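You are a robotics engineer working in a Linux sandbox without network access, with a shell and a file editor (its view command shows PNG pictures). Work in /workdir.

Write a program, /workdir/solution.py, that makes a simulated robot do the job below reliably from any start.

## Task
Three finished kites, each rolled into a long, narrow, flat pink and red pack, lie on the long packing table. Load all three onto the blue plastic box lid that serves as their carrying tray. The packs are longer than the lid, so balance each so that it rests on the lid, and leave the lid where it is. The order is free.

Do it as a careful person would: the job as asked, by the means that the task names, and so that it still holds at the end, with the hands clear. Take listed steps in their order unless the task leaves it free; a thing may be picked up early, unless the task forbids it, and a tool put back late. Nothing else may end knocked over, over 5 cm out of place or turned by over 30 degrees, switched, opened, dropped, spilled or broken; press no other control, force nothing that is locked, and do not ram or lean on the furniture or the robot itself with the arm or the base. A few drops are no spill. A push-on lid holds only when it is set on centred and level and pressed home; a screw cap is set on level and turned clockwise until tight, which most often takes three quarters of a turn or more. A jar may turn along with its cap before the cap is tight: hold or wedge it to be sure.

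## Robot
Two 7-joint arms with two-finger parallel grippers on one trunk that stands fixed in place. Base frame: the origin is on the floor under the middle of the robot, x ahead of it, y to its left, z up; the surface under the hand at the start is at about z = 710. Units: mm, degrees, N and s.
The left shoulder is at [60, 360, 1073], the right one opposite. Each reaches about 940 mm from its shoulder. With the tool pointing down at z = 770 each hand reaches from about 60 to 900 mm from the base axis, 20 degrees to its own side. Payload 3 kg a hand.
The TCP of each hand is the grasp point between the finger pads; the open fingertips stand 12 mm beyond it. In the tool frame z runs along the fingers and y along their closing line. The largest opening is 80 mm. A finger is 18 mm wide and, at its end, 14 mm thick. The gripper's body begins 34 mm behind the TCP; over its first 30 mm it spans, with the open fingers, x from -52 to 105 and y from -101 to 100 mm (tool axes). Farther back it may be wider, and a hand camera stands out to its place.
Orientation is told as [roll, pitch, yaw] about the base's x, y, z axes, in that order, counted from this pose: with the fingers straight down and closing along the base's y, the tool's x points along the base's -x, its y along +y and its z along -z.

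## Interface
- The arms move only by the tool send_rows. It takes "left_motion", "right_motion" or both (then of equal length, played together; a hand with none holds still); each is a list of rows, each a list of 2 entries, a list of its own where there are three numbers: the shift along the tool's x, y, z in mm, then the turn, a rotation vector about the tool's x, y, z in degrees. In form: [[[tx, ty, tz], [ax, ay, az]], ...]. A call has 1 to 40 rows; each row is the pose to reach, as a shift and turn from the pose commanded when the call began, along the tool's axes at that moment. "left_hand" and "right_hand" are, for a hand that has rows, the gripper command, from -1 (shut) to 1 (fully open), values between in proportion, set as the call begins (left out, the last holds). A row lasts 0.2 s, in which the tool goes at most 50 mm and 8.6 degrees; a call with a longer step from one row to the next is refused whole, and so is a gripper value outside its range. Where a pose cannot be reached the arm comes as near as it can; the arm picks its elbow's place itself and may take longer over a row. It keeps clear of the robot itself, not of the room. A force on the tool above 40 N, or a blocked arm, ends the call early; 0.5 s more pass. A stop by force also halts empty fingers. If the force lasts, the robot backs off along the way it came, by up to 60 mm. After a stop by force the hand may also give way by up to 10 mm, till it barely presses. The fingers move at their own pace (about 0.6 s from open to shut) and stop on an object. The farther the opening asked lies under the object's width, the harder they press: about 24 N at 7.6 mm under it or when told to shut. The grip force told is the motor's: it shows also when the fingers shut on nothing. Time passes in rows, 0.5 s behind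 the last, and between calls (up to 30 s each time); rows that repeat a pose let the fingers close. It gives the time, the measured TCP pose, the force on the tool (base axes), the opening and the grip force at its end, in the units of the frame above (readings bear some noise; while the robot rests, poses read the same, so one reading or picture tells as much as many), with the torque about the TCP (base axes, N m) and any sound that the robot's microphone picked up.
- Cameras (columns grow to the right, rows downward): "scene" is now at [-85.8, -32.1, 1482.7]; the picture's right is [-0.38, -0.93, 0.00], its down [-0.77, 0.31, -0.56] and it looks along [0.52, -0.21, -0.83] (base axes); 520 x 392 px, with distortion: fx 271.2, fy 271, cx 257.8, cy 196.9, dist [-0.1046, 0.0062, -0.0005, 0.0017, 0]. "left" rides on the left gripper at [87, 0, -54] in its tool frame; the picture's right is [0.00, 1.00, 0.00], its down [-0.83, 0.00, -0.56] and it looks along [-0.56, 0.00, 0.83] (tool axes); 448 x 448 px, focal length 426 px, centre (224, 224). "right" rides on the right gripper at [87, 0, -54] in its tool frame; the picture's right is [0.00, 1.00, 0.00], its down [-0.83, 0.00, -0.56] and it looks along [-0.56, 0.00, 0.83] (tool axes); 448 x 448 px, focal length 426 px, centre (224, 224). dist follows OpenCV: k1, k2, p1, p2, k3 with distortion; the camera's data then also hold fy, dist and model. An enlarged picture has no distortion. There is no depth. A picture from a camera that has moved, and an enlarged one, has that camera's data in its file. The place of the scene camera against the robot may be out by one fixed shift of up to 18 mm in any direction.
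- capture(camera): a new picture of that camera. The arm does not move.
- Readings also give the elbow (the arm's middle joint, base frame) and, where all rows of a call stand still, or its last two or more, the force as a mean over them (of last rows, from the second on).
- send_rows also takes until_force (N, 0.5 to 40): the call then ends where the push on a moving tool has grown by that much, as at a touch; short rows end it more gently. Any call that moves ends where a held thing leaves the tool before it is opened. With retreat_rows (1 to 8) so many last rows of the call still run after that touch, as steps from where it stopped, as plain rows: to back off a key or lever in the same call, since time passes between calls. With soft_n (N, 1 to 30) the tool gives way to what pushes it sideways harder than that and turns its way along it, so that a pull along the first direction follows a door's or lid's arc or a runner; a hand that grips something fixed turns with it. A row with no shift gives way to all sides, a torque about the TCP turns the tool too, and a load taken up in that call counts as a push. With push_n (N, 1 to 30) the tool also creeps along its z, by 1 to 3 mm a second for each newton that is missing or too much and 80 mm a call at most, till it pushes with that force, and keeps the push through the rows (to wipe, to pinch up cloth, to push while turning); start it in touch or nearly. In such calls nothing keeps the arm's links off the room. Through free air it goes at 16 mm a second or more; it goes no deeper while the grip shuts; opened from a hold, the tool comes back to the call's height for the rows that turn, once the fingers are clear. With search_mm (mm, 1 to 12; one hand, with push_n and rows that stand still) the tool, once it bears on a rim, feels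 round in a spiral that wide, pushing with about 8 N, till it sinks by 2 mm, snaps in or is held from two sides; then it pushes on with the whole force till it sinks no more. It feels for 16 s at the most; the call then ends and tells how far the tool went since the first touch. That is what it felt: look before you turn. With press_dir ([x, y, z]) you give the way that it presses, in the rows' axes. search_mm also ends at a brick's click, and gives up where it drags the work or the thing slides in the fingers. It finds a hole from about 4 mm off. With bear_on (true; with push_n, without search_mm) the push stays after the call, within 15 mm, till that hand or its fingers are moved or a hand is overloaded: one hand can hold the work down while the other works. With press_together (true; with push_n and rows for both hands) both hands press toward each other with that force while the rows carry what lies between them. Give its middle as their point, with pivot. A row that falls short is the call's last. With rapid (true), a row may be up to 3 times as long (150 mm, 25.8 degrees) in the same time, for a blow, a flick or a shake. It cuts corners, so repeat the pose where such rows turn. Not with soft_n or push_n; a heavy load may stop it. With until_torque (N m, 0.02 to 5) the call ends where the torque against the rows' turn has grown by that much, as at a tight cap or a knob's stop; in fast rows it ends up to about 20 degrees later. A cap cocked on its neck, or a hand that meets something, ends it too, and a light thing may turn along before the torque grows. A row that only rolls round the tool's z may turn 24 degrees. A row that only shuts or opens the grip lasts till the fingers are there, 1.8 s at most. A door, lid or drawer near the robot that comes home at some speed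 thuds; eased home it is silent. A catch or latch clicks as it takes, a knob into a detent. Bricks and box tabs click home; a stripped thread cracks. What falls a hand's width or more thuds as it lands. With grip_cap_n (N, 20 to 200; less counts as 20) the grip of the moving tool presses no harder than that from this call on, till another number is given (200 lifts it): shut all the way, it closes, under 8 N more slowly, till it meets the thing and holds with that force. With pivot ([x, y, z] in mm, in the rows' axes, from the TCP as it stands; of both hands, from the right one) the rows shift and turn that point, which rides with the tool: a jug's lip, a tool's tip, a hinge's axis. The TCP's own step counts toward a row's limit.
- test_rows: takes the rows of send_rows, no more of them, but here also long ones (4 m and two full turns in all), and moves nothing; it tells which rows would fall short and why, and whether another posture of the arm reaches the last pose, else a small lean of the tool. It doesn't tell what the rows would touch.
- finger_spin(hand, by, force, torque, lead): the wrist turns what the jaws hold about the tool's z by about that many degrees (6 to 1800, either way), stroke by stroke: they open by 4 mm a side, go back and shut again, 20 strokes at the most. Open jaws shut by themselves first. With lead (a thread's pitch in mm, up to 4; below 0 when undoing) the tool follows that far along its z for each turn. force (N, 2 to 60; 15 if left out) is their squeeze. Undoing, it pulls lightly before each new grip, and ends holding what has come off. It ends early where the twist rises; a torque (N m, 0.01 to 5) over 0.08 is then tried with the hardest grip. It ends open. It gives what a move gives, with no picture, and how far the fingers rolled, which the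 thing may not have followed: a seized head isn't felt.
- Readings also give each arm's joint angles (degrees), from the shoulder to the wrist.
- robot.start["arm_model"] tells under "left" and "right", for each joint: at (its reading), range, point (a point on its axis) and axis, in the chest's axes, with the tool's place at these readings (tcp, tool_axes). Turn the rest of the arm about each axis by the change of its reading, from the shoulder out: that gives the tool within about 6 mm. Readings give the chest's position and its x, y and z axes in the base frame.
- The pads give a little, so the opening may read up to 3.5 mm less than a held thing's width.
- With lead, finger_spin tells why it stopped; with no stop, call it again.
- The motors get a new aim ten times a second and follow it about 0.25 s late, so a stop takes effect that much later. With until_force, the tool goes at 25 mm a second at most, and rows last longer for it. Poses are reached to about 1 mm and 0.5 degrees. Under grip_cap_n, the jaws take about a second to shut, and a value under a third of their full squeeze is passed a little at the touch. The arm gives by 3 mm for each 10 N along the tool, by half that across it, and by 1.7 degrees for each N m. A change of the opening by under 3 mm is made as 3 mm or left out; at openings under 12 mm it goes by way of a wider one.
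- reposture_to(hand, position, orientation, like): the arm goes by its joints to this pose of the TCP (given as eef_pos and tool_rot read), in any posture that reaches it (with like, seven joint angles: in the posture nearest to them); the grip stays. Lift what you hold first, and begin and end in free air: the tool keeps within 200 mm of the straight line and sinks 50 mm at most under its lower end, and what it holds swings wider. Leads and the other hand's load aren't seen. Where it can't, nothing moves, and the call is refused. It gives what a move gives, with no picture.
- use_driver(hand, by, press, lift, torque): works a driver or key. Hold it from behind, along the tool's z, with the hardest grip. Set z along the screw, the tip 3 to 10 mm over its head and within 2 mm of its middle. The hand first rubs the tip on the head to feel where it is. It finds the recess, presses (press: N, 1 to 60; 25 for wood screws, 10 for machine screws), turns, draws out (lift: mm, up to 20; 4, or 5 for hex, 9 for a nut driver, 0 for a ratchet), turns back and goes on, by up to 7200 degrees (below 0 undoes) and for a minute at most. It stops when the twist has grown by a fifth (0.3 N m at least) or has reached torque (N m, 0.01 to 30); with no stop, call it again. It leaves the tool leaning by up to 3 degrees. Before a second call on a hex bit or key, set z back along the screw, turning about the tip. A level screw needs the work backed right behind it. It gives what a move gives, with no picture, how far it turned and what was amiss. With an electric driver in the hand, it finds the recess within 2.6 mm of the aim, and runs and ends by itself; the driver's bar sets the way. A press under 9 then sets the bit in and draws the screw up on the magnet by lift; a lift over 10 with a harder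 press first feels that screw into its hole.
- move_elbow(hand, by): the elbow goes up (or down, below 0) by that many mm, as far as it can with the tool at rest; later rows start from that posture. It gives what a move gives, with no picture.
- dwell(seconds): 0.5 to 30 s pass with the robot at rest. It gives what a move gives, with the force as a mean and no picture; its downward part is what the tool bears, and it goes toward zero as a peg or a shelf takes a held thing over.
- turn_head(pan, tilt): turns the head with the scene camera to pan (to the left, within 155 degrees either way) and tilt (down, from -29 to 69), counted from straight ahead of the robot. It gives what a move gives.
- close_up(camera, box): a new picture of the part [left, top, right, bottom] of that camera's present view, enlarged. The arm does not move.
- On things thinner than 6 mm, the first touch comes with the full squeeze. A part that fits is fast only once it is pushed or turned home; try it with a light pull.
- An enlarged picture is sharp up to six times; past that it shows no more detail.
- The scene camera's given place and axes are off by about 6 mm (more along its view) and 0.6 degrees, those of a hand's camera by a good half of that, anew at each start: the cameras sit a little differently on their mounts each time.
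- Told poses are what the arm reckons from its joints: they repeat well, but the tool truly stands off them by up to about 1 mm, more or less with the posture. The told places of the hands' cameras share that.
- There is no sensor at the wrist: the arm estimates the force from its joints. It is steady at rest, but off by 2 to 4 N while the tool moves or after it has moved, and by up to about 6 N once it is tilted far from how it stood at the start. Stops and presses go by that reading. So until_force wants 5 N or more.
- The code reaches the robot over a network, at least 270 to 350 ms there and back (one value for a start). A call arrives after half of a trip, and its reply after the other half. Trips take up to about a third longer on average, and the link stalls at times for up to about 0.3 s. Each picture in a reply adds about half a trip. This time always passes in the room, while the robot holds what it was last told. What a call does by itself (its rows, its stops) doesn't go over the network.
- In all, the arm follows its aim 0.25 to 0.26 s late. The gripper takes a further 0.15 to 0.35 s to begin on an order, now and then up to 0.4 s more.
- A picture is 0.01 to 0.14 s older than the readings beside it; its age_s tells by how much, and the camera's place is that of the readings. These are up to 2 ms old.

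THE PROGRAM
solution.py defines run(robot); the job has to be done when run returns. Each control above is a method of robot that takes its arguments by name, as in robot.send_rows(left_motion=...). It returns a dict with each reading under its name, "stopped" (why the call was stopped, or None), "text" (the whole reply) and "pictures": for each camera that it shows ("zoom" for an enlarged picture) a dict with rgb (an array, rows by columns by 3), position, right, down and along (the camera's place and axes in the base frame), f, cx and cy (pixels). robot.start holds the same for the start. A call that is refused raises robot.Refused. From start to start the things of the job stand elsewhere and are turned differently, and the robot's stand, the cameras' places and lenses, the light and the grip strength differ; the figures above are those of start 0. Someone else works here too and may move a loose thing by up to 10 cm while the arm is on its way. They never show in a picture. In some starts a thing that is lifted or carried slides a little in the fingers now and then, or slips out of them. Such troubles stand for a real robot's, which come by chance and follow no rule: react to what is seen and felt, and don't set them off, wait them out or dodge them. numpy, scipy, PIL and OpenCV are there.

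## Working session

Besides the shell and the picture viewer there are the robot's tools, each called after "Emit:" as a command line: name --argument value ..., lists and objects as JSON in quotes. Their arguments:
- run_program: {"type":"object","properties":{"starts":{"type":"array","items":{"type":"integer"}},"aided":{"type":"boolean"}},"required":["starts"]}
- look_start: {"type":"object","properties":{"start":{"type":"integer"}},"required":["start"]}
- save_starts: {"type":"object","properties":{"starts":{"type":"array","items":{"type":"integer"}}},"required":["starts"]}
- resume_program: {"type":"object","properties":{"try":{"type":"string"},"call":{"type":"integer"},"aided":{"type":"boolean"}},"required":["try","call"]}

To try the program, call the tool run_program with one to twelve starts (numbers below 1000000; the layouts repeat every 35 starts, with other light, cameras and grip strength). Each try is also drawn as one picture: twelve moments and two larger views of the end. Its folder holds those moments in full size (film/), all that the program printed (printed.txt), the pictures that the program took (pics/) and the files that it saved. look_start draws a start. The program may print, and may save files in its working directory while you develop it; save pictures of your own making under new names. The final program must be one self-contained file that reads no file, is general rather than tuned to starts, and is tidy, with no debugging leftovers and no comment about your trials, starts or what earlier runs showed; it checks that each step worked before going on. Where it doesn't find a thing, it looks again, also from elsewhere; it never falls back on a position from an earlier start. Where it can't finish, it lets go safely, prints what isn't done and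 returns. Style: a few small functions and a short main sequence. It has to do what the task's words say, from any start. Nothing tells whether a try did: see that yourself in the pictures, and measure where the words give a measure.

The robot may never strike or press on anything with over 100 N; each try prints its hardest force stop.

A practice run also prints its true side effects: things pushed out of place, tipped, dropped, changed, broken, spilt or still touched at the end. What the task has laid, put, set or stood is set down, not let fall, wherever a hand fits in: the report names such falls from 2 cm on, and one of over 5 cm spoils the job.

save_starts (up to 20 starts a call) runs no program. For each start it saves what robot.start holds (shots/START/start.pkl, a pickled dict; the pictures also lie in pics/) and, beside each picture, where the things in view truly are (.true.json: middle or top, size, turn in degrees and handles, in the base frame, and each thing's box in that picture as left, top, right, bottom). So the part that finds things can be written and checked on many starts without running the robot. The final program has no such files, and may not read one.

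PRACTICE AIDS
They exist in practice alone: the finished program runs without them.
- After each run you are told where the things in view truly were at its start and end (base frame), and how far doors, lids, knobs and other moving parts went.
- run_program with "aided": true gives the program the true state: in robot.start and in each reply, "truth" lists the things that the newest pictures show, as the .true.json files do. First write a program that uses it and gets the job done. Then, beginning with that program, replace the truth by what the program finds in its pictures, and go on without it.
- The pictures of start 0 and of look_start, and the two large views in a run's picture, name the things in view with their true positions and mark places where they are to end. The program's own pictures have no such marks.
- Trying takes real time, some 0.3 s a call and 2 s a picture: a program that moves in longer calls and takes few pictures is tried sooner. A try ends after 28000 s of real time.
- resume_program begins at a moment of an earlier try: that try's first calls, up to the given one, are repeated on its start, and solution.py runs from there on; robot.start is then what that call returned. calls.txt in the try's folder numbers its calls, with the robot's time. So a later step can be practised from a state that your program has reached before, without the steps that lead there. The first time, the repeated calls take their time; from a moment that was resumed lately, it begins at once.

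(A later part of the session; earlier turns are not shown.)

Emit:
run_program --starts '[1167,2218,3269,4320,5371,6422,7473,8524,9575,10626,11677,12728]'

```text
start 1167: the program ran to its end; ended at 145 s after 57 calls; force stops 0; side effects: none; picture: runs/014_start1167/film.png
truly, at the start (base frame, mm): packed kite middle [650.0, 20.0, 714.0], turned 90.0 degrees; box lid middle [525.0, -260.0, 722.0], turned 174.0 degrees; packed kite middle [708.0, 130.0, 714.0], turned 85.0 degrees; packed kite middle [653.0, 221.0, 714.0], turned 90.0 degrees; pack of seal bags middle [646.0, 416.0, 716.0], turned 133.0 degrees; curled ribbon middle [630.0, 443.0, 723.0], its own corners [[651.0, 396.0, 722.0], [661.0, 457.0, 726.0], [587.0, 486.0, 721.0], [626.0, 401.0, 724.0]], 100% lying open; wide taped tail middle [449.0, 305.0, 710.0], its own corners [[587.0, 262.0, 710.0], [593.0, 307.0, 710.0], [311.0, 348.0, 710.0], [305.0, 302.0, 710.0]], 100% lying open; curled ribbon middle [529.0, 448.0, 710.0], its own corners [[473.0, 361.0, 710.0], [598.0, 529.0, 710.0], [495.0, 437.0, 710.0], [454.0, 371.0, 710.0]], 100% lying open; curled ribbon middle [604.0, 471.0, 719.0], its own corners [[573.0, 375.0, 710.0], [672.0, 550.0, 713.0], [585.0, 476.0, 722.0], [552.0, 379.0, 710.0]], 100% lying open; curled ribbon middle [493.0, 440.0, 715.0], its own corners [[587.0, 452.0, 732.0], [559.0, 484.0, 716.0], [387.0, 416.0, 713.0], [391.0, 395.0, 710.0]], 100% lying open; taped tail middle [425.0, 363.0, 710.0], its own corners [[545.0, 440.0, 710.0], [533.0, 457.0, 710.0], [304.0, 286.0, 710.0], [317.0, 269.0, 710.0]], 100% lying open; curled ribbon middle [469.0, 448.0, 714.0], its own corners [[506.0, 375.0, 712.0], [483.0, 514.0, 724.0], [454.0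, 526.0, 711.0], [442.0, 407.0, 711.0]], 100% lying open; curled ribbon middle [480.0, 460.0, 710.0], its own corners [[485.0, 435.0, 710.0], [573.0, 532.0, 710.0], [369.0, 444.0, 710.0], [367.0, 423.0, 710.0]], 100% lying open; taped tail middle [423.0, 387.0, 710.0], its own corners [[509.0, 273.0, 710.0], [354.0, 513.0, 710.0], [337.0, 502.0, 710.0], [491.0, 261.0, 710.0]], 100% lying open; curled ribbon middle [467.0, 479.0, 710.0], its own corners [[430.0, 379.0, 711.0], [539.0, 558.0, 710.0], [448.0, 483.0, 710.0], [410.0, 385.0, 711.0]], 100% lying open; curled ribbon middle [461.0, 496.0, 711.0], its own corners [[542.0, 405.0, 710.0], [462.0, 531.0, 711.0], [366.0, 569.0, 710.0], [503.0, 421.0, 711.0]], 100% lying open
truly, at the end (base frame, mm): packed kite middle [550.0, -347.0, 737.0], turned 84.0 degrees; box lid middle [525.0, -260.0, 722.0], turned 174.0 degrees; packed kite middle [556.0, -264.0, 737.0], turned 84.0 degrees; packed kite middle [567.0, -183.0, 737.0], turned 84.0 degrees
Done: all three packs lie balanced on the lid.

start 2218: the program ran to its end; ended at 227 s after 91 calls; force stops 0; side effects: none; picture: runs/014_start2218/film.png
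truly, at the start (base frame, mm): packed kite middle [650.0, -30.0, 714.0], turned 90.0 degrees; box lid middle [435.0, -292.0, 722.0], turned 81.0 degrees; packed kite middle [650.0, 70.0, 714.0], turned 90.0 degrees; packed kite middle [653.0, 171.0, 714.0], turned 90.0 degrees; wide taped tail middle [449.0, 255.0, 710.0], its own corners [[587.0, 212.0, 710.0], [593.0, 258.0, 710.0], [311.0, 298.0, 710.0], [305.0, 252.0, 710.0]], 100% lying open; taped tail middle [425.0, 313.0, 710.0], its own corners [[545.0, 390.0, 710.0], [533.0, 407.0, 710.0], [304.0, 236.0, 710.0], [317.0, 219.0, 710.0]], 100% lying open; taped tail middle [423.0, 338.0, 710.0], its own corners [[509.0, 223.0, 710.0], [354.0, 463.0, 710.0], [336.0, 452.0, 710.0], [491.0, 212.0, 710.0]], 100% lying open; curled ribbon middle [493.0, 390.0, 715.0], its own corners [[587.0, 402.0, 732.0], [559.0, 434.0, 716.0], [387.0, 366.0, 713.0], [391.0, 345.0, 710.0]], 100% lying open; curled ribbon middle [468.0, 398.0, 714.0], its own corners [[506.0, 325.0, 712.0], [483.0, 464.0, 724.0], [454.0, 476.0, 711.0], [442.0, 357.0, 711.0]], 100% lying open; curled ribbon middle [529.0, 398.0, 710.0], its own corners [[473.0, 311.0, 710.0], [598.0, 479.0, 710.0], [495.0, 387.0, 710.0], [454.0, 321.0, 710.0]], 100% lying open; curled ribbon middle [480.0, 410.0, 710.0], its own corners [[485.0, 385.0, 710.0], [572.0, 482.0, 710.0], [369.0, 394.0, 710.0], [366.0, 373.0, 710.0]], 100% lying open; pack of seal bags middle [645.0, 366.0, 716.0], turned 133.0 degrees; curled ribbon middle [629.0, 393.0, 723.0], its own corners [[651.0, 347.0, 722.0], [660.0, 407.0, 726.0], [587.0, 436.0, 721.0], [626.0, 351.0, 724.0]], 100% lying open; curled ribbon middle [604.0, 421.0, 719.0], its own corners [[572.0, 325.0, 710.0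], [672.0, 500.0, 713.0], [585.0, 426.0, 722.0], [552.0, 329.0, 710.0]], 100% lying open; curled ribbon middle [466.0, 429.0, 710.0], its own corners [[430.0, 329.0, 711.0], [539.0, 509.0, 710.0], [448.0, 433.0, 710.0], [410.0, 335.0, 711.0]], 100% lying open; curled ribbon middle [459.0, 445.0, 711.0], its own corners [[436.0, 338.0, 710.0], [537.0, 536.0, 711.0], [427.0, 435.0, 710.0], [416.0, 333.0, 713.0]], 100% lying open
truly, at the end (base frame, mm): packed kite middle [504.0, -335.0, 737.0], turned 171.0 degrees; box lid middle [435.0, -292.0, 722.0], turned 81.0 degrees; packed kite middle [419.0, -334.0, 737.0], turned 170.0 degrees; packed kite middle [354.0, -286.0, 737.0], turned 167.0 degrees
Done: all three packs lie balanced on the lid.

start 3269: the program ran to its end; ended at 226 s after 87 calls; force stops 0; side effects: none; picture: runs/014_start3269/film.png
truly, at the start (base frame, mm): packed kite middle [700.0, 70.0, 714.0], turned 90.0 degrees; box lid middle [691.0, -266.0, 722.0], turned -4.0 degrees; packed kite middle [700.0, 170.0, 714.0], turned 90.0 degrees; packed kite middle [703.0, 271.0, 714.0], turned 90.0 degrees; wide taped tail middle [499.0, 355.0, 710.0], its own corners [[637.0, 312.0, 710.0], [643.0, 358.0, 710.0], [361.0, 398.0, 710.0], [355.0, 352.0, 710.0]], 100% lying open; taped tail middle [475.0, 413.0, 710.0], its own corners [[595.0, 490.0, 710.0], [582.0, 507.0, 710.0], [354.0, 336.0, 710.0], [367.0, 319.0, 710.0]], 100% lying open; taped tail middle [472.0, 438.0, 710.0], its own corners [[559.0, 323.0, 710.0], [404.0, 563.0, 710.0], [386.0, 552.0, 710.0], [541.0, 312.0, 710.0]], 100% lying open; curled ribbon middle [543.0, 490.0, 715.0], its own corners [[637.0, 502.0, 732.0], [609.0, 534.0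, 716.0], [437.0, 466.0, 713.0], [441.0, 445.0, 710.0]], 100% lying open; curled ribbon middle [518.0, 498.0, 714.0], its own corners [[556.0, 425.0, 712.0], [533.0, 564.0, 724.0], [504.0, 576.0, 711.0], [492.0, 457.0, 711.0]], 100% lying open; curled ribbon middle [529.0, 510.0, 710.0], its own corners [[535.0, 485.0, 710.0], [622.0, 582.0, 710.0], [419.0, 494.0, 710.0], [416.0, 473.0, 710.0]], 100% lying open; curled ribbon middle [579.0, 498.0, 710.0], its own corners [[523.0, 411.0, 710.0], [648.0, 579.0, 710.0], [545.0, 487.0, 710.0], [504.0, 421.0, 710.0]], 100% lying open; curled ribbon middle [516.0, 529.0, 710.0], its own corners [[480.0, 429.0, 711.0], [588.0, 609.0, 710.0], [498.0, 533.0, 710.0], [460.0, 435.0, 711.0]], 100% lying open; curled ribbon middle [509.0, 545.0, 711.0], its own corners [[486.0, 438.0, 710.0], [587.0, 636.0, 711.0], [477.0, 535.0, 710.0], [466.0, 433.0, 713.0]], 100% lying open; curled ribbon middle [510.0, 546.0, 711.0], its own corners [[592.0, 456.0, 710.0], [512.0, 581.0, 711.0], [416.0, 619.0, 710.0], [553.0, 471.0, 711.0]], 100% lying open; printed film offcut middle [386.0, 541.0, 710.0], its own corners [[465.0, 456.0, 710.0], [461.0, 609.0, 710.0], [317.0, 699.0, 710.0], [346.0, 414.0, 710.0]], 100% lying open; pack of seal bags middle [695.0, 466.0, 716.0], turned 133.0 degrees
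truly, at the end (base frame, mm): packed kite middle [689.0, -346.0, 737.0], turned 86.0 degrees; box lid middle [691.0, -266.0, 722.0], turned -4.0 degrees; packed kite middle [693.0, -265.0, 737.0], turned 85.0 degrees; packed kite middle [698.0, -182.0, 737.0], turned 86.0 degrees
Done: all three packs lie balanced on the lid.

start 4320: the program ran to its end; ended at 219 s after 84 calls; force stops 0; side effects: none; picture: runs/014_start4320/film.png
truly, at the start (base frame, mm): packed kite middle [702.0, 18.0, 714.0], turned 92.0 degrees; box lid middle [843.0, -203.0, 722.0], turned -179.0 degrees; packed kite middle [650.0, 120.0, 714.0], turned 90.0 degrees; packed kite middle [653.0, 221.0, 714.0], turned 90.0 degrees; pack of seal bags middle [645.0, 416.0, 716.0], turned 133.0 degrees; curled ribbon middle [629.0, 443.0, 723.0], its own corners [[651.0, 397.0, 722.0], [660.0, 457.0, 726.0], [587.0, 486.0, 721.0], [626.0, 401.0, 724.0]], 100% lying open; curled ribbon middle [604.0, 471.0, 719.0], its own corners [[572.0, 375.0, 710.0], [672.0, 550.0, 713.0], [585.0, 476.0, 722.0], [552.0, 379.0, 710.0]], 100% lying open; curled ribbon middle [529.0, 448.0, 710.0], its own corners [[473.0, 361.0, 710.0], [598.0, 529.0, 710.0], [495.0, 437.0, 710.0], [454.0, 371.0, 710.0]], 100% lying open; curled ribbon middle [493.0, 440.0, 715.0], its own corners [[587.0, 452.0, 732.0], [559.0, 484.0, 716.0], [387.0, 416.0, 713.0], [391.0, 395.0, 710.0]], 100% lying open; wide taped tail middle [449.0, 305.0, 710.0], its own corners [[587.0, 262.0, 710.0], [593.0, 308.0, 710.0], [311.0, 348.0, 710.0], [305.0, 302.0, 710.0]], 100% lying open; curled ribbon middle [468.0, 448.0, 714.0], its own corners [[506.0, 375.0, 712.0], [483.0, 514.0, 724.0], [454.0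, 526.0, 711.0], [442.0, 407.0, 711.0]], 100% lying open; curled ribbon middle [480.0, 460.0, 710.0], its own corners [[485.0, 435.0, 710.0], [572.0, 532.0, 710.0], [369.0, 444.0, 710.0], [366.0, 423.0, 710.0]], 100% lying open; taped tail middle [425.0, 363.0, 710.0], its own corners [[545.0, 440.0, 710.0], [533.0, 457.0, 710.0], [304.0, 286.0, 710.0], [317.0, 269.0, 710.0]], 100% lying open; taped tail middle [422.0, 388.0, 710.0], its own corners [[509.0, 273.0, 710.0], [354.0, 513.0, 710.0], [336.0, 502.0, 710.0], [491.0, 262.0, 710.0]], 100% lying open; curled ribbon middle [466.0, 479.0, 710.0], its own corners [[430.0, 379.0, 711.0], [539.0, 559.0, 710.0], [448.0, 483.0, 710.0], [410.0, 385.0, 711.0]], 100% lying open; wide rainbow ribbon middle [782.0, 424.0, 713.0], its own corners [[820.0, 269.0, 712.0], [781.0, 586.0, 710.0], [748.0, 583.0, 710.0], [783.0, 283.0, 716.0]], 100% lying open
truly, at the end (base frame, mm): packed kite middle [847.0, -286.0, 737.0], turned 90.0 degrees; box lid middle [843.0, -203.0, 722.0], turned -179.0 degrees; packed kite middle [851.0, -204.0, 737.0], turned 90.0 degrees; packed kite middle [849.0, -118.0, 737.0], turned 92.0 degrees
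Done: all three packs lie balanced on the lid.

start 5371: the program ran to its end; ended at 145 s after 57 calls; force stops 0; side effects: none; picture: runs/014_start5371/film.png
truly, at the start (base frame, mm): packed kite middle [702.0, 0.0, 714.0], turned 88.0 degrees; box lid middle [635.0, -314.0, 722.0], turned -125.0 degrees; packed kite middle [600.0, 120.0, 714.0], turned 90.0 degrees; packed kite middle [576.0, 200.0, 714.0], turned -92.0 degrees; pack of seal bags middle [595.0, 416.0, 716.0], turned 133.0 degrees; curled ribbon middle [579.0, 443.0, 723.0], its own corners [[601.0, 397.0, 722.0], [610.0, 457.0, 726.0], [537.0, 486.0, 721.0], [576.0, 401.0, 724.0]], 100% lying open; curled ribbon middle [554.0, 471.0, 719.0], its own corners [[522.0, 375.0, 710.0], [622.0, 550.0, 713.0], [535.0, 476.0, 722.0], [502.0, 379.0, 710.0]], 100% lying open; wide taped tail middle [399.0, 305.0, 710.0], its own corners [[537.0, 262.0, 710.0], [543.0, 308.0, 710.0], [261.0, 348.0, 710.0], [255.0, 302.0, 710.0]], 100% lying open; curled ribbon middle [479.0, 448.0, 710.0], its own corners [[423.0, 361.0, 710.0], [548.0, 529.0, 710.0], [445.0, 437.0, 710.0], [404.0, 371.0, 710.0]], 100% lying open; wide rainbow ribbon middle [732.0, 424.0, 713.0], its own corners [[770.0, 269.0, 712.0], [731.0, 586.0, 710.0], [698.0, 583.0, 710.0], [733.0, 283.0, 716.0]], 100% lying open; curled ribbon middle [443.0, 440.0, 715.0], its own corners [[537.0, 452.0, 732.0], [509.0, 484.0, 716.0], [337.0, 416.0, 713.0], [341.0, 395.0, 710.0]], 100% lying open; taped tail middle [375.0, 363.0, 710.0], its own corners [[495.0, 440.0, 710.0], [483.0, 457.0, 710.0], [254.0, 286.0, 710.0], [267.0, 269.0, 710.0]], 100% lying open; curled ribbon middle [418.0, 448.0, 714.0], its own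 corners [[456.0, 375.0, 712.0], [433.0, 514.0, 724.0], [404.0, 526.0, 711.0], [392.0, 407.0, 711.0]], 100% lying open; curled ribbon middle [430.0, 460.0, 710.0], its own corners [[435.0, 435.0, 710.0], [522.0, 532.0, 710.0], [319.0, 444.0, 710.0], [316.0, 423.0, 710.0]], 100% lying open; taped tail middle [372.0, 387.0, 710.0], its own corners [[459.0, 273.0, 710.0], [304.0, 513.0, 710.0], [286.0, 502.0, 710.0], [441.0, 262.0, 710.0]], 100% lying open; wide pack of sealing strips middle [817.0, 312.0, 713.0], its own corners [[950.0, 293.0, 711.0], [949.0, 339.0, 711.0], [684.0, 332.0, 711.0], [686.0, 286.0, 711.0]], 100% lying open
truly, at the end (base frame, mm): packed kite middle [701.0, -367.0, 737.0], turned 144.0 degrees; box lid middle [635.0, -314.0, 722.0], turned -125.0 degrees; packed kite middle [643.0, -310.0, 737.0], turned 144.0 degrees; packed kite middle [573.0, -267.0, 737.0], turned -36.0 degrees
truly, parts that move: tape reel turns from 0 (shut) to 360 (open) degrees: 0 at the start, 0 to 0 on the way, 0 at the end
Done: all three packs lie balanced on the lid.

start 6422: the program ran to its end; ended at 157 s after 57 calls; force stops 0; side effects: none; picture: runs/014_start6422/film.png
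truly, at the start (base frame, mm): packed kite middle [600.0, 20.0, 714.0], turned 90.0 degrees; box lid middle [694.0, -297.0, 722.0], turned 91.0 degrees; packed kite middle [600.0, 120.0, 714.0], turned 90.0 degrees; packed kite middle [603.0, 221.0, 714.0], turned 90.0 degrees; wide taped tail middle [399.0, 305.0, 710.0], its own corners [[537.0, 262.0, 710.0], [543.0, 308.0, 710.0], [261.0, 348.0, 710.0], [255.0, 302.0, 710.0]], 100% lying open; taped tail middle [375.0, 363.0, 710.0], its own corners [[495.0, 440.0, 710.0], [483.0, 457.0, 710.0], [254.0, 286.0, 710.0], [267.0, 269.0, 710.0]], 100% lying open; taped tail middle [372.0, 387.0, 710.0], its own corners [[459.0, 273.0, 710.0], [304.0, 513.0, 710.0], [286.0, 502.0, 710.0], [441.0, 262.0, 710.0]], 100% lying open; pack of seal bags middle [595.0, 416.0, 716.0], turned 133.0 degrees; curled ribbon middle [443.0, 440.0, 715.0], its own corners [[537.0, 452.0, 732.0], [509.0, 484.0, 716.0], [337.0, 416.0, 713.0], [341.0, 395.0, 710.0]], 100% lying open; curled ribbon middle [579.0, 443.0, 723.0], its own corners [[601.0, 397.0, 722.0], [610.0, 457.0, 726.0], [537.0, 486.0, 721.0], [576.0, 401.0, 724.0]], 100% lying open; curled ribbon middle [479.0, 448.0, 710.0], its own corners [[423.0, 361.0, 710.0], [548.0, 529.0, 710.0], [445.0, 437.0, 710.0], [404.0, 371.0, 710.0]], 100% lying open; curled ribbon middle [418.0, 448.0, 714.0], its own corners [[456.0, 375.0, 712.0], [433.0, 514.0, 724.0], [404.0, 526.0, 711.0], [392.0, 407.0, 711.0]], 100% lying open; curled ribbon middle [430.0, 460.0, 710.0], its own corners [[435.0, 435.0, 710.0], [522.0, 532.0, 710.0], [319.0, 444.0, 710.0], [316.0, 423.0, 710.0]], 100% lying open; curled ribbon middle [554.0, 471.0, 719.0], its own corners [[522.0, 375.0, 710.0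], [622.0, 550.0, 713.0], [535.0, 476.0, 722.0], [502.0, 379.0, 710.0]], 100% lying open; curled ribbon middle [416.0, 479.0, 710.0], its own corners [[380.0, 379.0, 711.0], [489.0, 559.0, 710.0], [398.0, 483.0, 710.0], [360.0, 385.0, 711.0]], 100% lying open; curled ribbon middle [409.0, 495.0, 711.0], its own corners [[386.0, 388.0, 710.0], [487.0, 586.0, 711.0], [377.0, 485.0, 710.0], [366.0, 383.0, 713.0]], 100% lying open
truly, at the end (base frame, mm): packed kite middle [778.0, -289.0, 737.0], turned 1.0 degrees; box lid middle [694.0, -297.0, 722.0], turned 91.0 degrees; packed kite middle [694.0, -294.0, 737.0], turned 0.0 degrees; packed kite middle [613.0, -294.0, 737.0], turned 1.0 degrees
Done: all three packs lie balanced on the lid.

start 7473: the program ran to its end; ended at 143 s after 57 calls; force stops 0; side effects: none; picture: runs/014_start7473/film.png
truly, at the start (base frame, mm): packed kite middle [650.0, 70.0, 714.0], turned 90.0 degrees; box lid middle [558.0, -301.0, 722.0], turned 164.0 degrees; packed kite middle [650.0, 170.0, 714.0], turned 90.0 degrees; packed kite middle [653.0, 271.0, 714.0], turned 90.0 degrees; wide taped tail middle [449.0, 355.0, 710.0], its own corners [[587.0, 312.0, 710.0], [593.0, 358.0, 710.0], [311.0, 398.0, 710.0], [305.0, 352.0, 710.0]], 100% lying open; taped tail middle [425.0, 413.0, 710.0], its own corners [[545.0, 490.0, 710.0], [532.0, 507.0, 710.0], [304.0, 336.0, 710.0], [317.0, 319.0, 710.0]], 100% lying open; taped tail middle [422.0, 438.0, 710.0], its own corners [[509.0, 323.0, 710.0], [354.0, 563.0, 710.0], [336.0, 552.0, 710.0], [491.0, 312.0, 710.0]], 100% lying open; curled ribbon middle [493.0, 490.0, 715.0], its own corners [[587.0, 502.0, 732.0], [559.0, 534.0,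 716.0], [387.0, 466.0, 713.0], [391.0, 445.0, 710.0]], 100% lying open; curled ribbon middle [468.0, 498.0, 714.0], its own corners [[506.0, 425.0, 712.0], [483.0, 564.0, 724.0], [454.0, 576.0, 711.0], [442.0, 457.0, 711.0]], 100% lying open; curled ribbon middle [529.0, 498.0, 710.0], its own corners [[473.0, 411.0, 710.0], [598.0, 579.0, 710.0], [495.0, 487.0, 710.0], [454.0, 421.0, 710.0]], 100% lying open; curled ribbon middle [479.0, 510.0, 710.0], its own corners [[485.0, 485.0, 710.0], [572.0, 582.0, 710.0], [369.0, 494.0, 710.0], [366.0, 473.0, 710.0]], 100% lying open; pack of seal bags middle [645.0, 466.0, 716.0], turned 133.0 degrees; curled ribbon middle [629.0, 493.0, 723.0], its own corners [[651.0, 447.0, 722.0], [660.0, 507.0, 726.0], [587.0, 536.0, 721.0], [626.0, 451.0, 724.0]], 100% lying open; curled ribbon middle [466.0, 529.0, 710.0], its own corners [[430.0, 429.0, 711.0], [538.0, 609.0, 710.0], [448.0, 533.0, 710.0], [410.0, 435.0, 711.0]], 100% lying open; curled ribbon middle [604.0, 521.0, 719.0], its own corners [[572.0, 425.0, 710.0], [672.0, 600.0, 713.0], [585.0, 526.0, 722.0], [552.0, 429.0, 710.0]], 100% lying open; curled ribbon middle [459.0, 545.0, 711.0], its own corners [[436.0, 438.0, 710.0], [537.0, 636.0, 711.0], [427.0, 535.0, 710.0], [416.0, 433.0, 713.0]], 100% lying open
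truly, at the end (base frame, mm): packed kite middle [532.0, -381.0, 737.0], turned 73.0 degrees; box lid middle [558.0, -301.0, 722.0], turned 164.0 degrees; packed kite middle [558.0, -303.0, 737.0], turned 74.0 degrees; packed kite middle [575.0, -224.0, 737.0], turned 74.0 degrees
Done: all three packs lie balanced on the lid.

start 8524: the program ran to its end; ended at 269 s after 107 calls; force stops 0; side effects: none; picture: runs/014_start8524/film.png
truly, at the start (base frame, mm): packed kite middle [700.0, 20.0, 714.0], turned 90.0 degrees; box lid middle [818.0, -432.0, 722.0], turned 73.0 degrees; packed kite middle [700.0, 120.0, 714.0], turned 90.0 degrees; packed kite middle [703.0, 221.0, 714.0], turned 90.0 degrees; wide taped tail middle [499.0, 305.0, 710.0], its own corners [[637.0, 262.0, 710.0], [643.0, 307.0, 710.0], [361.0, 348.0, 710.0], [355.0, 302.0, 710.0]], 100% lying open; pack of seal bags middle [696.0, 416.0, 716.0], turned 133.0 degrees; taped tail middle [475.0, 363.0, 710.0], its own corners [[595.0, 440.0, 710.0], [583.0, 457.0, 710.0], [354.0, 286.0, 710.0], [367.0, 269.0, 710.0]], 100% lying open; curled ribbon middle [680.0, 443.0, 723.0], its own corners [[701.0, 396.0, 722.0], [711.0, 457.0, 726.0], [637.0, 486.0, 721.0], [676.0, 401.0, 724.0]], 100% lying open; curled ribbon middle [543.0, 440.0, 715.0], its own corners [[637.0, 452.0, 732.0], [609.0, 484.0, 716.0], [437.0, 416.0, 713.0], [441.0, 395.0, 710.0]], 100% lying open; taped tail middle [473.0, 387.0, 710.0], its own corners [[559.0, 273.0, 710.0], [404.0, 513.0, 710.0], [387.0, 502.0, 710.0], [541.0, 261.0, 710.0]], 100% lying open; curled ribbon middle [579.0, 448.0, 710.0], its own corners [[523.0, 361.0, 710.0], [648.0, 529.0, 710.0], [545.0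, 437.0, 710.0], [504.0, 371.0, 710.0]], 100% lying open; curled ribbon middle [519.0, 448.0, 714.0], its own corners [[556.0, 375.0, 712.0], [533.0, 514.0, 724.0], [504.0, 526.0, 711.0], [492.0, 407.0, 711.0]], 100% lying open; curled ribbon middle [654.0, 471.0, 719.0], its own corners [[623.0, 375.0, 710.0], [722.0, 550.0, 713.0], [635.0, 476.0, 722.0], [602.0, 379.0, 710.0]], 100% lying open; curled ribbon middle [530.0, 460.0, 710.0], its own corners [[535.0, 435.0, 710.0], [623.0, 532.0, 710.0], [419.0, 444.0, 710.0], [417.0, 423.0, 710.0]], 100% lying open; curled ribbon middle [517.0, 479.0, 710.0], its own corners [[480.0, 379.0, 711.0], [589.0, 558.0, 710.0], [498.0, 483.0, 710.0], [460.0, 385.0, 711.0]], 100% lying open; curled ribbon middle [511.0, 496.0, 711.0], its own corners [[592.0, 405.0, 710.0], [512.0, 531.0, 711.0], [416.0, 569.0, 710.0], [553.0, 421.0, 711.0]], 100% lying open
truly, at the end (base frame, mm): packed kite middle [801.0, -514.0, 737.0], turned 73.0 degrees; box lid middle [818.0, -432.0, 722.0], turned 73.0 degrees; packed kite middle [826.0, -434.0, 737.0], turned 73.0 degrees; packed kite middle [847.0, -354.0, 737.0], turned 73.0 degrees
Done: all three packs lie balanced on the lid.

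start 9575: the program ran to its end; ended at 150 s after 57 calls; force stops 0; side effects: none; picture: runs/014_start9575/film.png
truly, at the start (base frame, mm): packed kite middle [600.0, 20.0, 714.0], turned 90.0 degrees; box lid middle [791.0, -364.0, 722.0], turned 22.0 degrees; packed kite middle [561.0, 127.0, 714.0], turned 92.0 degrees; packed kite middle [603.0, 221.0, 714.0], turned 90.0 degrees; pack of seal bags middle [595.0, 416.0, 716.0], turned 133.0 degrees; curled ribbon middle [579.0, 443.0, 723.0], its own corners [[601.0, 397.0, 722.0], [610.0, 457.0, 726.0], [537.0, 486.0, 721.0], [576.0, 401.0, 724.0]], 100% lying open; wide taped tail middle [399.0, 305.0, 710.0], its own corners [[537.0, 262.0, 710.0], [543.0, 308.0, 710.0], [261.0, 348.0, 710.0], [255.0, 302.0, 710.0]], 100% lying open; curled ribbon middle [554.0, 471.0, 719.0], its own corners [[522.0, 375.0, 710.0], [622.0, 550.0, 713.0], [535.0, 476.0, 722.0], [502.0, 379.0, 710.0]], 100% lying open; curled ribbon middle [479.0, 448.0, 710.0], its own corners [[423.0, 361.0, 710.0], [548.0, 529.0, 710.0], [445.0, 437.0, 710.0], [404.0, 371.0, 710.0]], 100% lying open; curled ribbon middle [443.0, 440.0, 715.0], its own corners [[537.0, 452.0, 732.0], [509.0, 484.0, 716.0], [337.0, 416.0, 713.0], [341.0, 395.0, 710.0]], 100% lying open; taped tail middle [375.0, 363.0, 710.0], its own corners [[495.0, 440.0, 710.0], [483.0, 457.0, 710.0], [254.0, 286.0, 710.0], [267.0, 269.0, 710.0]], 100% lying open; curled ribbon middle [418.0, 448.0, 714.0], its own corners [[456.0, 375.0, 712.0], [433.0, 514.0, 724.0], [404.0, 526.0, 711.0], [392.0, 407.0, 711.0]], 100% lying open; taped tail middle [372.0, 387.0, 710.0], its own corners [[459.0, 273.0, 710.0], [304.0, 513.0, 710.0], [286.0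, 502.0, 710.0], [441.0, 262.0, 710.0]], 100% lying open; curled ribbon middle [430.0, 460.0, 710.0], its own corners [[435.0, 435.0, 710.0], [522.0, 532.0, 710.0], [319.0, 444.0, 710.0], [316.0, 423.0, 710.0]], 100% lying open; curled ribbon middle [416.0, 479.0, 710.0], its own corners [[380.0, 379.0, 711.0], [489.0, 559.0, 710.0], [398.0, 483.0, 710.0], [360.0, 385.0, 711.0]], 100% lying open; wide rainbow ribbon middle [732.0, 424.0, 713.0], its own corners [[770.0, 269.0, 712.0], [731.0, 586.0, 710.0], [698.0, 583.0, 710.0], [733.0, 283.0, 716.0]], 100% lying open
truly, at the end (base frame, mm): packed kite middle [828.0, -436.0, 737.0], turned 111.0 degrees; box lid middle [791.0, -364.0, 722.0], turned 22.0 degrees; packed kite middle [799.0, -358.0, 737.0], turned 112.0 degrees; packed kite middle [769.0, -286.0, 737.0], turned 112.0 degrees
Done: all three packs lie balanced on the lid.

start 10626: the program ran to its end; ended at 150 s after 58 calls; force stops 0; side effects: none; picture: runs/014_start10626/film.png
truly, at the start (base frame, mm): packed kite middle [600.0, 20.0, 714.0], turned 90.0 degrees; box lid middle [813.0, -232.0, 722.0], turned 162.0 degrees; packed kite middle [600.0, 120.0, 714.0], turned 90.0 degrees; packed kite middle [582.0, 206.0, 714.0], turned 89.0 degrees; pack of seal bags middle [595.0, 416.0, 716.0], turned 133.0 degrees; wide taped tail middle [399.0, 305.0, 710.0], its own corners [[537.0, 262.0, 710.0], [543.0, 308.0, 710.0], [261.0, 348.0, 710.0], [255.0, 302.0, 710.0]], 100% lying open; curled ribbon middle [579.0, 443.0, 723.0], its own corners [[601.0, 397.0, 722.0], [610.0, 457.0, 726.0], [537.0, 486.0, 721.0], [576.0, 401.0, 724.0]], 100% lying open; curled ribbon middle [554.0, 471.0, 719.0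], its own corners [[522.0, 375.0, 710.0], [622.0, 550.0, 713.0], [535.0, 476.0, 722.0], [502.0, 379.0, 710.0]], 100% lying open; taped tail middle [375.0, 363.0, 710.0], its own corners [[495.0, 440.0, 710.0], [483.0, 457.0, 710.0], [254.0, 286.0, 710.0], [267.0, 269.0, 710.0]], 100% lying open; curled ribbon middle [479.0, 448.0, 710.0], its own corners [[423.0, 361.0, 710.0], [548.0, 529.0, 710.0], [445.0, 437.0, 710.0], [404.0, 371.0, 710.0]], 100% lying open; curled ribbon middle [443.0, 440.0, 715.0], its own corners [[537.0, 452.0, 732.0], [509.0, 484.0, 716.0], [337.0, 416.0, 713.0], [341.0, 395.0, 710.0]], 100% lying open; wide rainbow ribbon middle [732.0, 424.0, 713.0], its own corners [[770.0, 269.0, 712.0], [731.0, 586.0, 710.0], [698.0, 583.0, 710.0], [733.0, 283.0, 716.0]], 100% lying open; taped tail middle [372.0, 387.0, 710.0], its own corners [[459.0, 273.0, 710.0], [304.0, 513.0, 710.0], [286.0, 502.0, 710.0], [441.0, 262.0, 710.0]], 100% lying open; wide pack of sealing strips middle [817.0, 312.0, 713.0], its own corners [[950.0, 293.0, 711.0], [949.0, 339.0, 711.0], [684.0, 332.0, 711.0], [686.0, 286.0, 711.0]], 100% lying open; curled ribbon middle [418.0, 448.0, 714.0], its own corners [[456.0, 375.0, 712.0], [433.0, 514.0, 724.0], [404.0, 526.0, 711.0], [392.0, 407.0, 711.0]], 100% lying open; curled ribbon middle [430.0, 460.0, 710.0], its own corners [[435.0, 435.0, 710.0], [522.0, 532.0, 710.0], [319.0, 444.0, 710.0], [316.0, 423.0, 710.0]], 100% lying open
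truly, at the end (base frame, mm): packed kite middle [788.0, -305.0, 737.0], turned 72.0 degrees; box lid middle [813.0, -232.0, 722.0], turned 162.0 degrees; packed kite middle [811.0, -229.0, 737.0], turned 72.0 degrees; packed kite middle [836.0, -149.0, 737.0], turned 72.0 degrees
Done: all three packs lie balanced on the lid.

start 11677: the program ran to its end; ended at 321 s after 128 calls; force stops 0; side effects: none; picture: runs/014_start11677/film.png
truly, at the start (base frame, mm): packed kite middle [650.0, -30.0, 714.0], turned 90.0 degrees; box lid middle [737.0, -509.0, 722.0], turned -159.0 degrees; packed kite middle [650.0, 70.0, 714.0], turned 90.0 degrees; packed kite middle [829.0, 148.0, 714.0], turned 90.0 degrees; wide taped tail middle [449.0, 255.0, 710.0], its own corners [[587.0, 212.0, 710.0], [593.0, 258.0, 710.0], [311.0, 298.0, 710.0], [305.0, 252.0, 710.0]], 100% lying open; taped tail middle [425.0, 313.0, 710.0], its own corners [[545.0, 390.0, 710.0], [533.0, 407.0, 710.0], [304.0, 236.0, 710.0], [317.0, 219.0, 710.0]], 100% lying open; taped tail middle [423.0, 338.0, 710.0], its own corners [[509.0, 223.0, 710.0], [354.0, 463.0, 710.0], [336.0, 452.0, 710.0], [491.0, 212.0, 710.0]], 100% lying open; curled ribbon middle [493.0, 390.0, 715.0], its own corners [[587.0, 402.0, 732.0], [559.0, 434.0, 716.0], [387.0, 366.0, 713.0], [391.0, 345.0, 710.0]], 100% lying open; curled ribbon middle [468.0, 398.0, 714.0], its own corners [[506.0, 325.0, 712.0], [483.0, 464.0, 724.0], [454.0, 476.0, 711.0], [442.0, 357.0, 711.0]], 100% lying open; curled ribbon middle [529.0, 398.0, 710.0], its own corners [[473.0, 311.0, 710.0], [598.0, 479.0, 710.0], [495.0, 387.0, 710.0], [454.0, 321.0, 710.0]], 100% lying open; pack of seal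 bags middle [645.0, 366.0, 716.0], turned 133.0 degrees; curled ribbon middle [480.0, 410.0, 710.0], its own corners [[485.0, 385.0, 710.0], [572.0, 482.0, 710.0], [369.0, 394.0, 710.0], [366.0, 373.0, 710.0]], 100% lying open; curled ribbon middle [629.0, 393.0, 723.0], its own corners [[651.0, 347.0, 722.0], [660.0, 407.0, 726.0], [587.0, 436.0, 721.0], [626.0, 351.0, 724.0]], 100% lying open; curled ribbon middle [466.0, 429.0, 710.0], its own corners [[430.0, 329.0, 711.0], [539.0, 509.0, 710.0], [448.0, 433.0, 710.0], [410.0, 335.0, 711.0]], 100% lying open; curled ribbon middle [604.0, 421.0, 719.0], its own corners [[572.0, 325.0, 710.0], [672.0, 500.0, 713.0], [585.0, 426.0, 722.0], [552.0, 329.0, 710.0]], 100% lying open; curled ribbon middle [459.0, 445.0, 711.0], its own corners [[436.0, 338.0, 710.0], [537.0, 536.0, 711.0], [427.0, 435.0, 710.0], [416.0, 333.0, 713.0]], 100% lying open
truly, at the end (base frame, mm): packed kite middle [772.0, -578.0, 737.0], turned 110.0 degrees; box lid middle [737.0, -509.0, 722.0], turned -159.0 degrees; packed kite middle [744.0, -501.0, 737.0], turned 111.0 degrees; packed kite middle [713.0, -425.0, 737.0], turned 111.0 degrees
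truly, parts that move: tape reel turns from 0 (shut) to 360 (open) degrees: 0 at the start, 0 to 0 on the way, 0 at the end
Done: all three packs lie balanced on the lid.

start 12728: the program ran to its end; ended at 143 s after 57 calls; force stops 0; side effects: none; picture: runs/014_start12728/film.png
truly, at the start (base frame, mm): packed kite middle [582.0, -70.0, 714.0], turned 78.0 degrees; box lid middle [529.0, -383.0, 722.0], turned -15.0 degrees; packed kite middle [650.0, 120.0, 714.0], turned 90.0 degrees; packed kite middle [653.0, 221.0, 714.0], turned 90.0 degrees; wide taped tail middle [449.0, 305.0, 710.0], its own corners [[587.0, 262.0, 710.0], [593.0, 307.0, 710.0], [311.0, 348.0, 710.0], [305.0, 302.0, 710.0]], 100% lying open; pack of seal bags middle [646.0, 416.0, 716.0], turned 133.0 degrees; curled ribbon middle [630.0, 443.0, 723.0], its own corners [[651.0, 396.0, 722.0], [661.0, 457.0, 726.0], [587.0, 486.0, 721.0], [626.0, 401.0, 724.0]], 100% lying open; taped tail middle [425.0, 363.0, 710.0], its own corners [[545.0, 440.0, 710.0], [533.0, 457.0, 710.0], [304.0, 286.0, 710.0], [317.0, 269.0, 710.0]], 100% lying open; curled ribbon middle [493.0, 440.0, 715.0], its own corners [[587.0, 452.0, 732.0], [559.0, 484.0, 716.0], [387.0, 416.0, 713.0], [391.0, 395.0, 710.0]], 100% lying open; curled ribbon middle [529.0, 448.0, 710.0], its own corners [[473.0, 361.0, 710.0], [598.0, 529.0, 710.0], [495.0, 437.0, 710.0], [454.0, 371.0, 710.0]], 100% lying open; taped tail middle [423.0, 387.0, 710.0], its own corners [[509.0, 273.0, 710.0], [354.0, 513.0, 710.0], [337.0, 502.0, 710.0], [491.0, 261.0, 710.0]], 100% lying open; curled ribbon middle [604.0, 471.0, 719.0], its own corners [[573.0, 375.0, 710.0], [672.0, 550.0, 713.0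], [585.0, 476.0, 722.0], [552.0, 379.0, 710.0]], 100% lying open; curled ribbon middle [469.0, 448.0, 714.0], its own corners [[506.0, 375.0, 712.0], [483.0, 514.0, 724.0], [454.0, 526.0, 711.0], [442.0, 407.0, 711.0]], 100% lying open; curled ribbon middle [480.0, 460.0, 710.0], its own corners [[485.0, 435.0, 710.0], [573.0, 532.0, 710.0], [369.0, 444.0, 710.0], [367.0, 423.0, 710.0]], 100% lying open; curled ribbon middle [467.0, 479.0, 710.0], its own corners [[430.0, 379.0, 711.0], [539.0, 558.0, 710.0], [448.0, 483.0, 710.0], [410.0, 385.0, 711.0]], 100% lying open; wide rainbow ribbon middle [782.0, 424.0, 713.0], its own corners [[820.0, 269.0, 712.0], [781.0, 585.0, 710.0], [748.0, 582.0, 710.0], [783.0, 282.0, 716.0]], 100% lying open
truly, at the end (base frame, mm): packed kite middle [544.0, -467.0, 737.0], turned 75.0 degrees; box lid middle [529.0, -383.0, 722.0], turned -15.0 degrees; packed kite middle [565.0, -387.0, 737.0], turned 76.0 degrees; packed kite middle [582.0, -308.0, 737.0], turned 75.0 degrees
Done: all three packs lie balanced on the lid.
```

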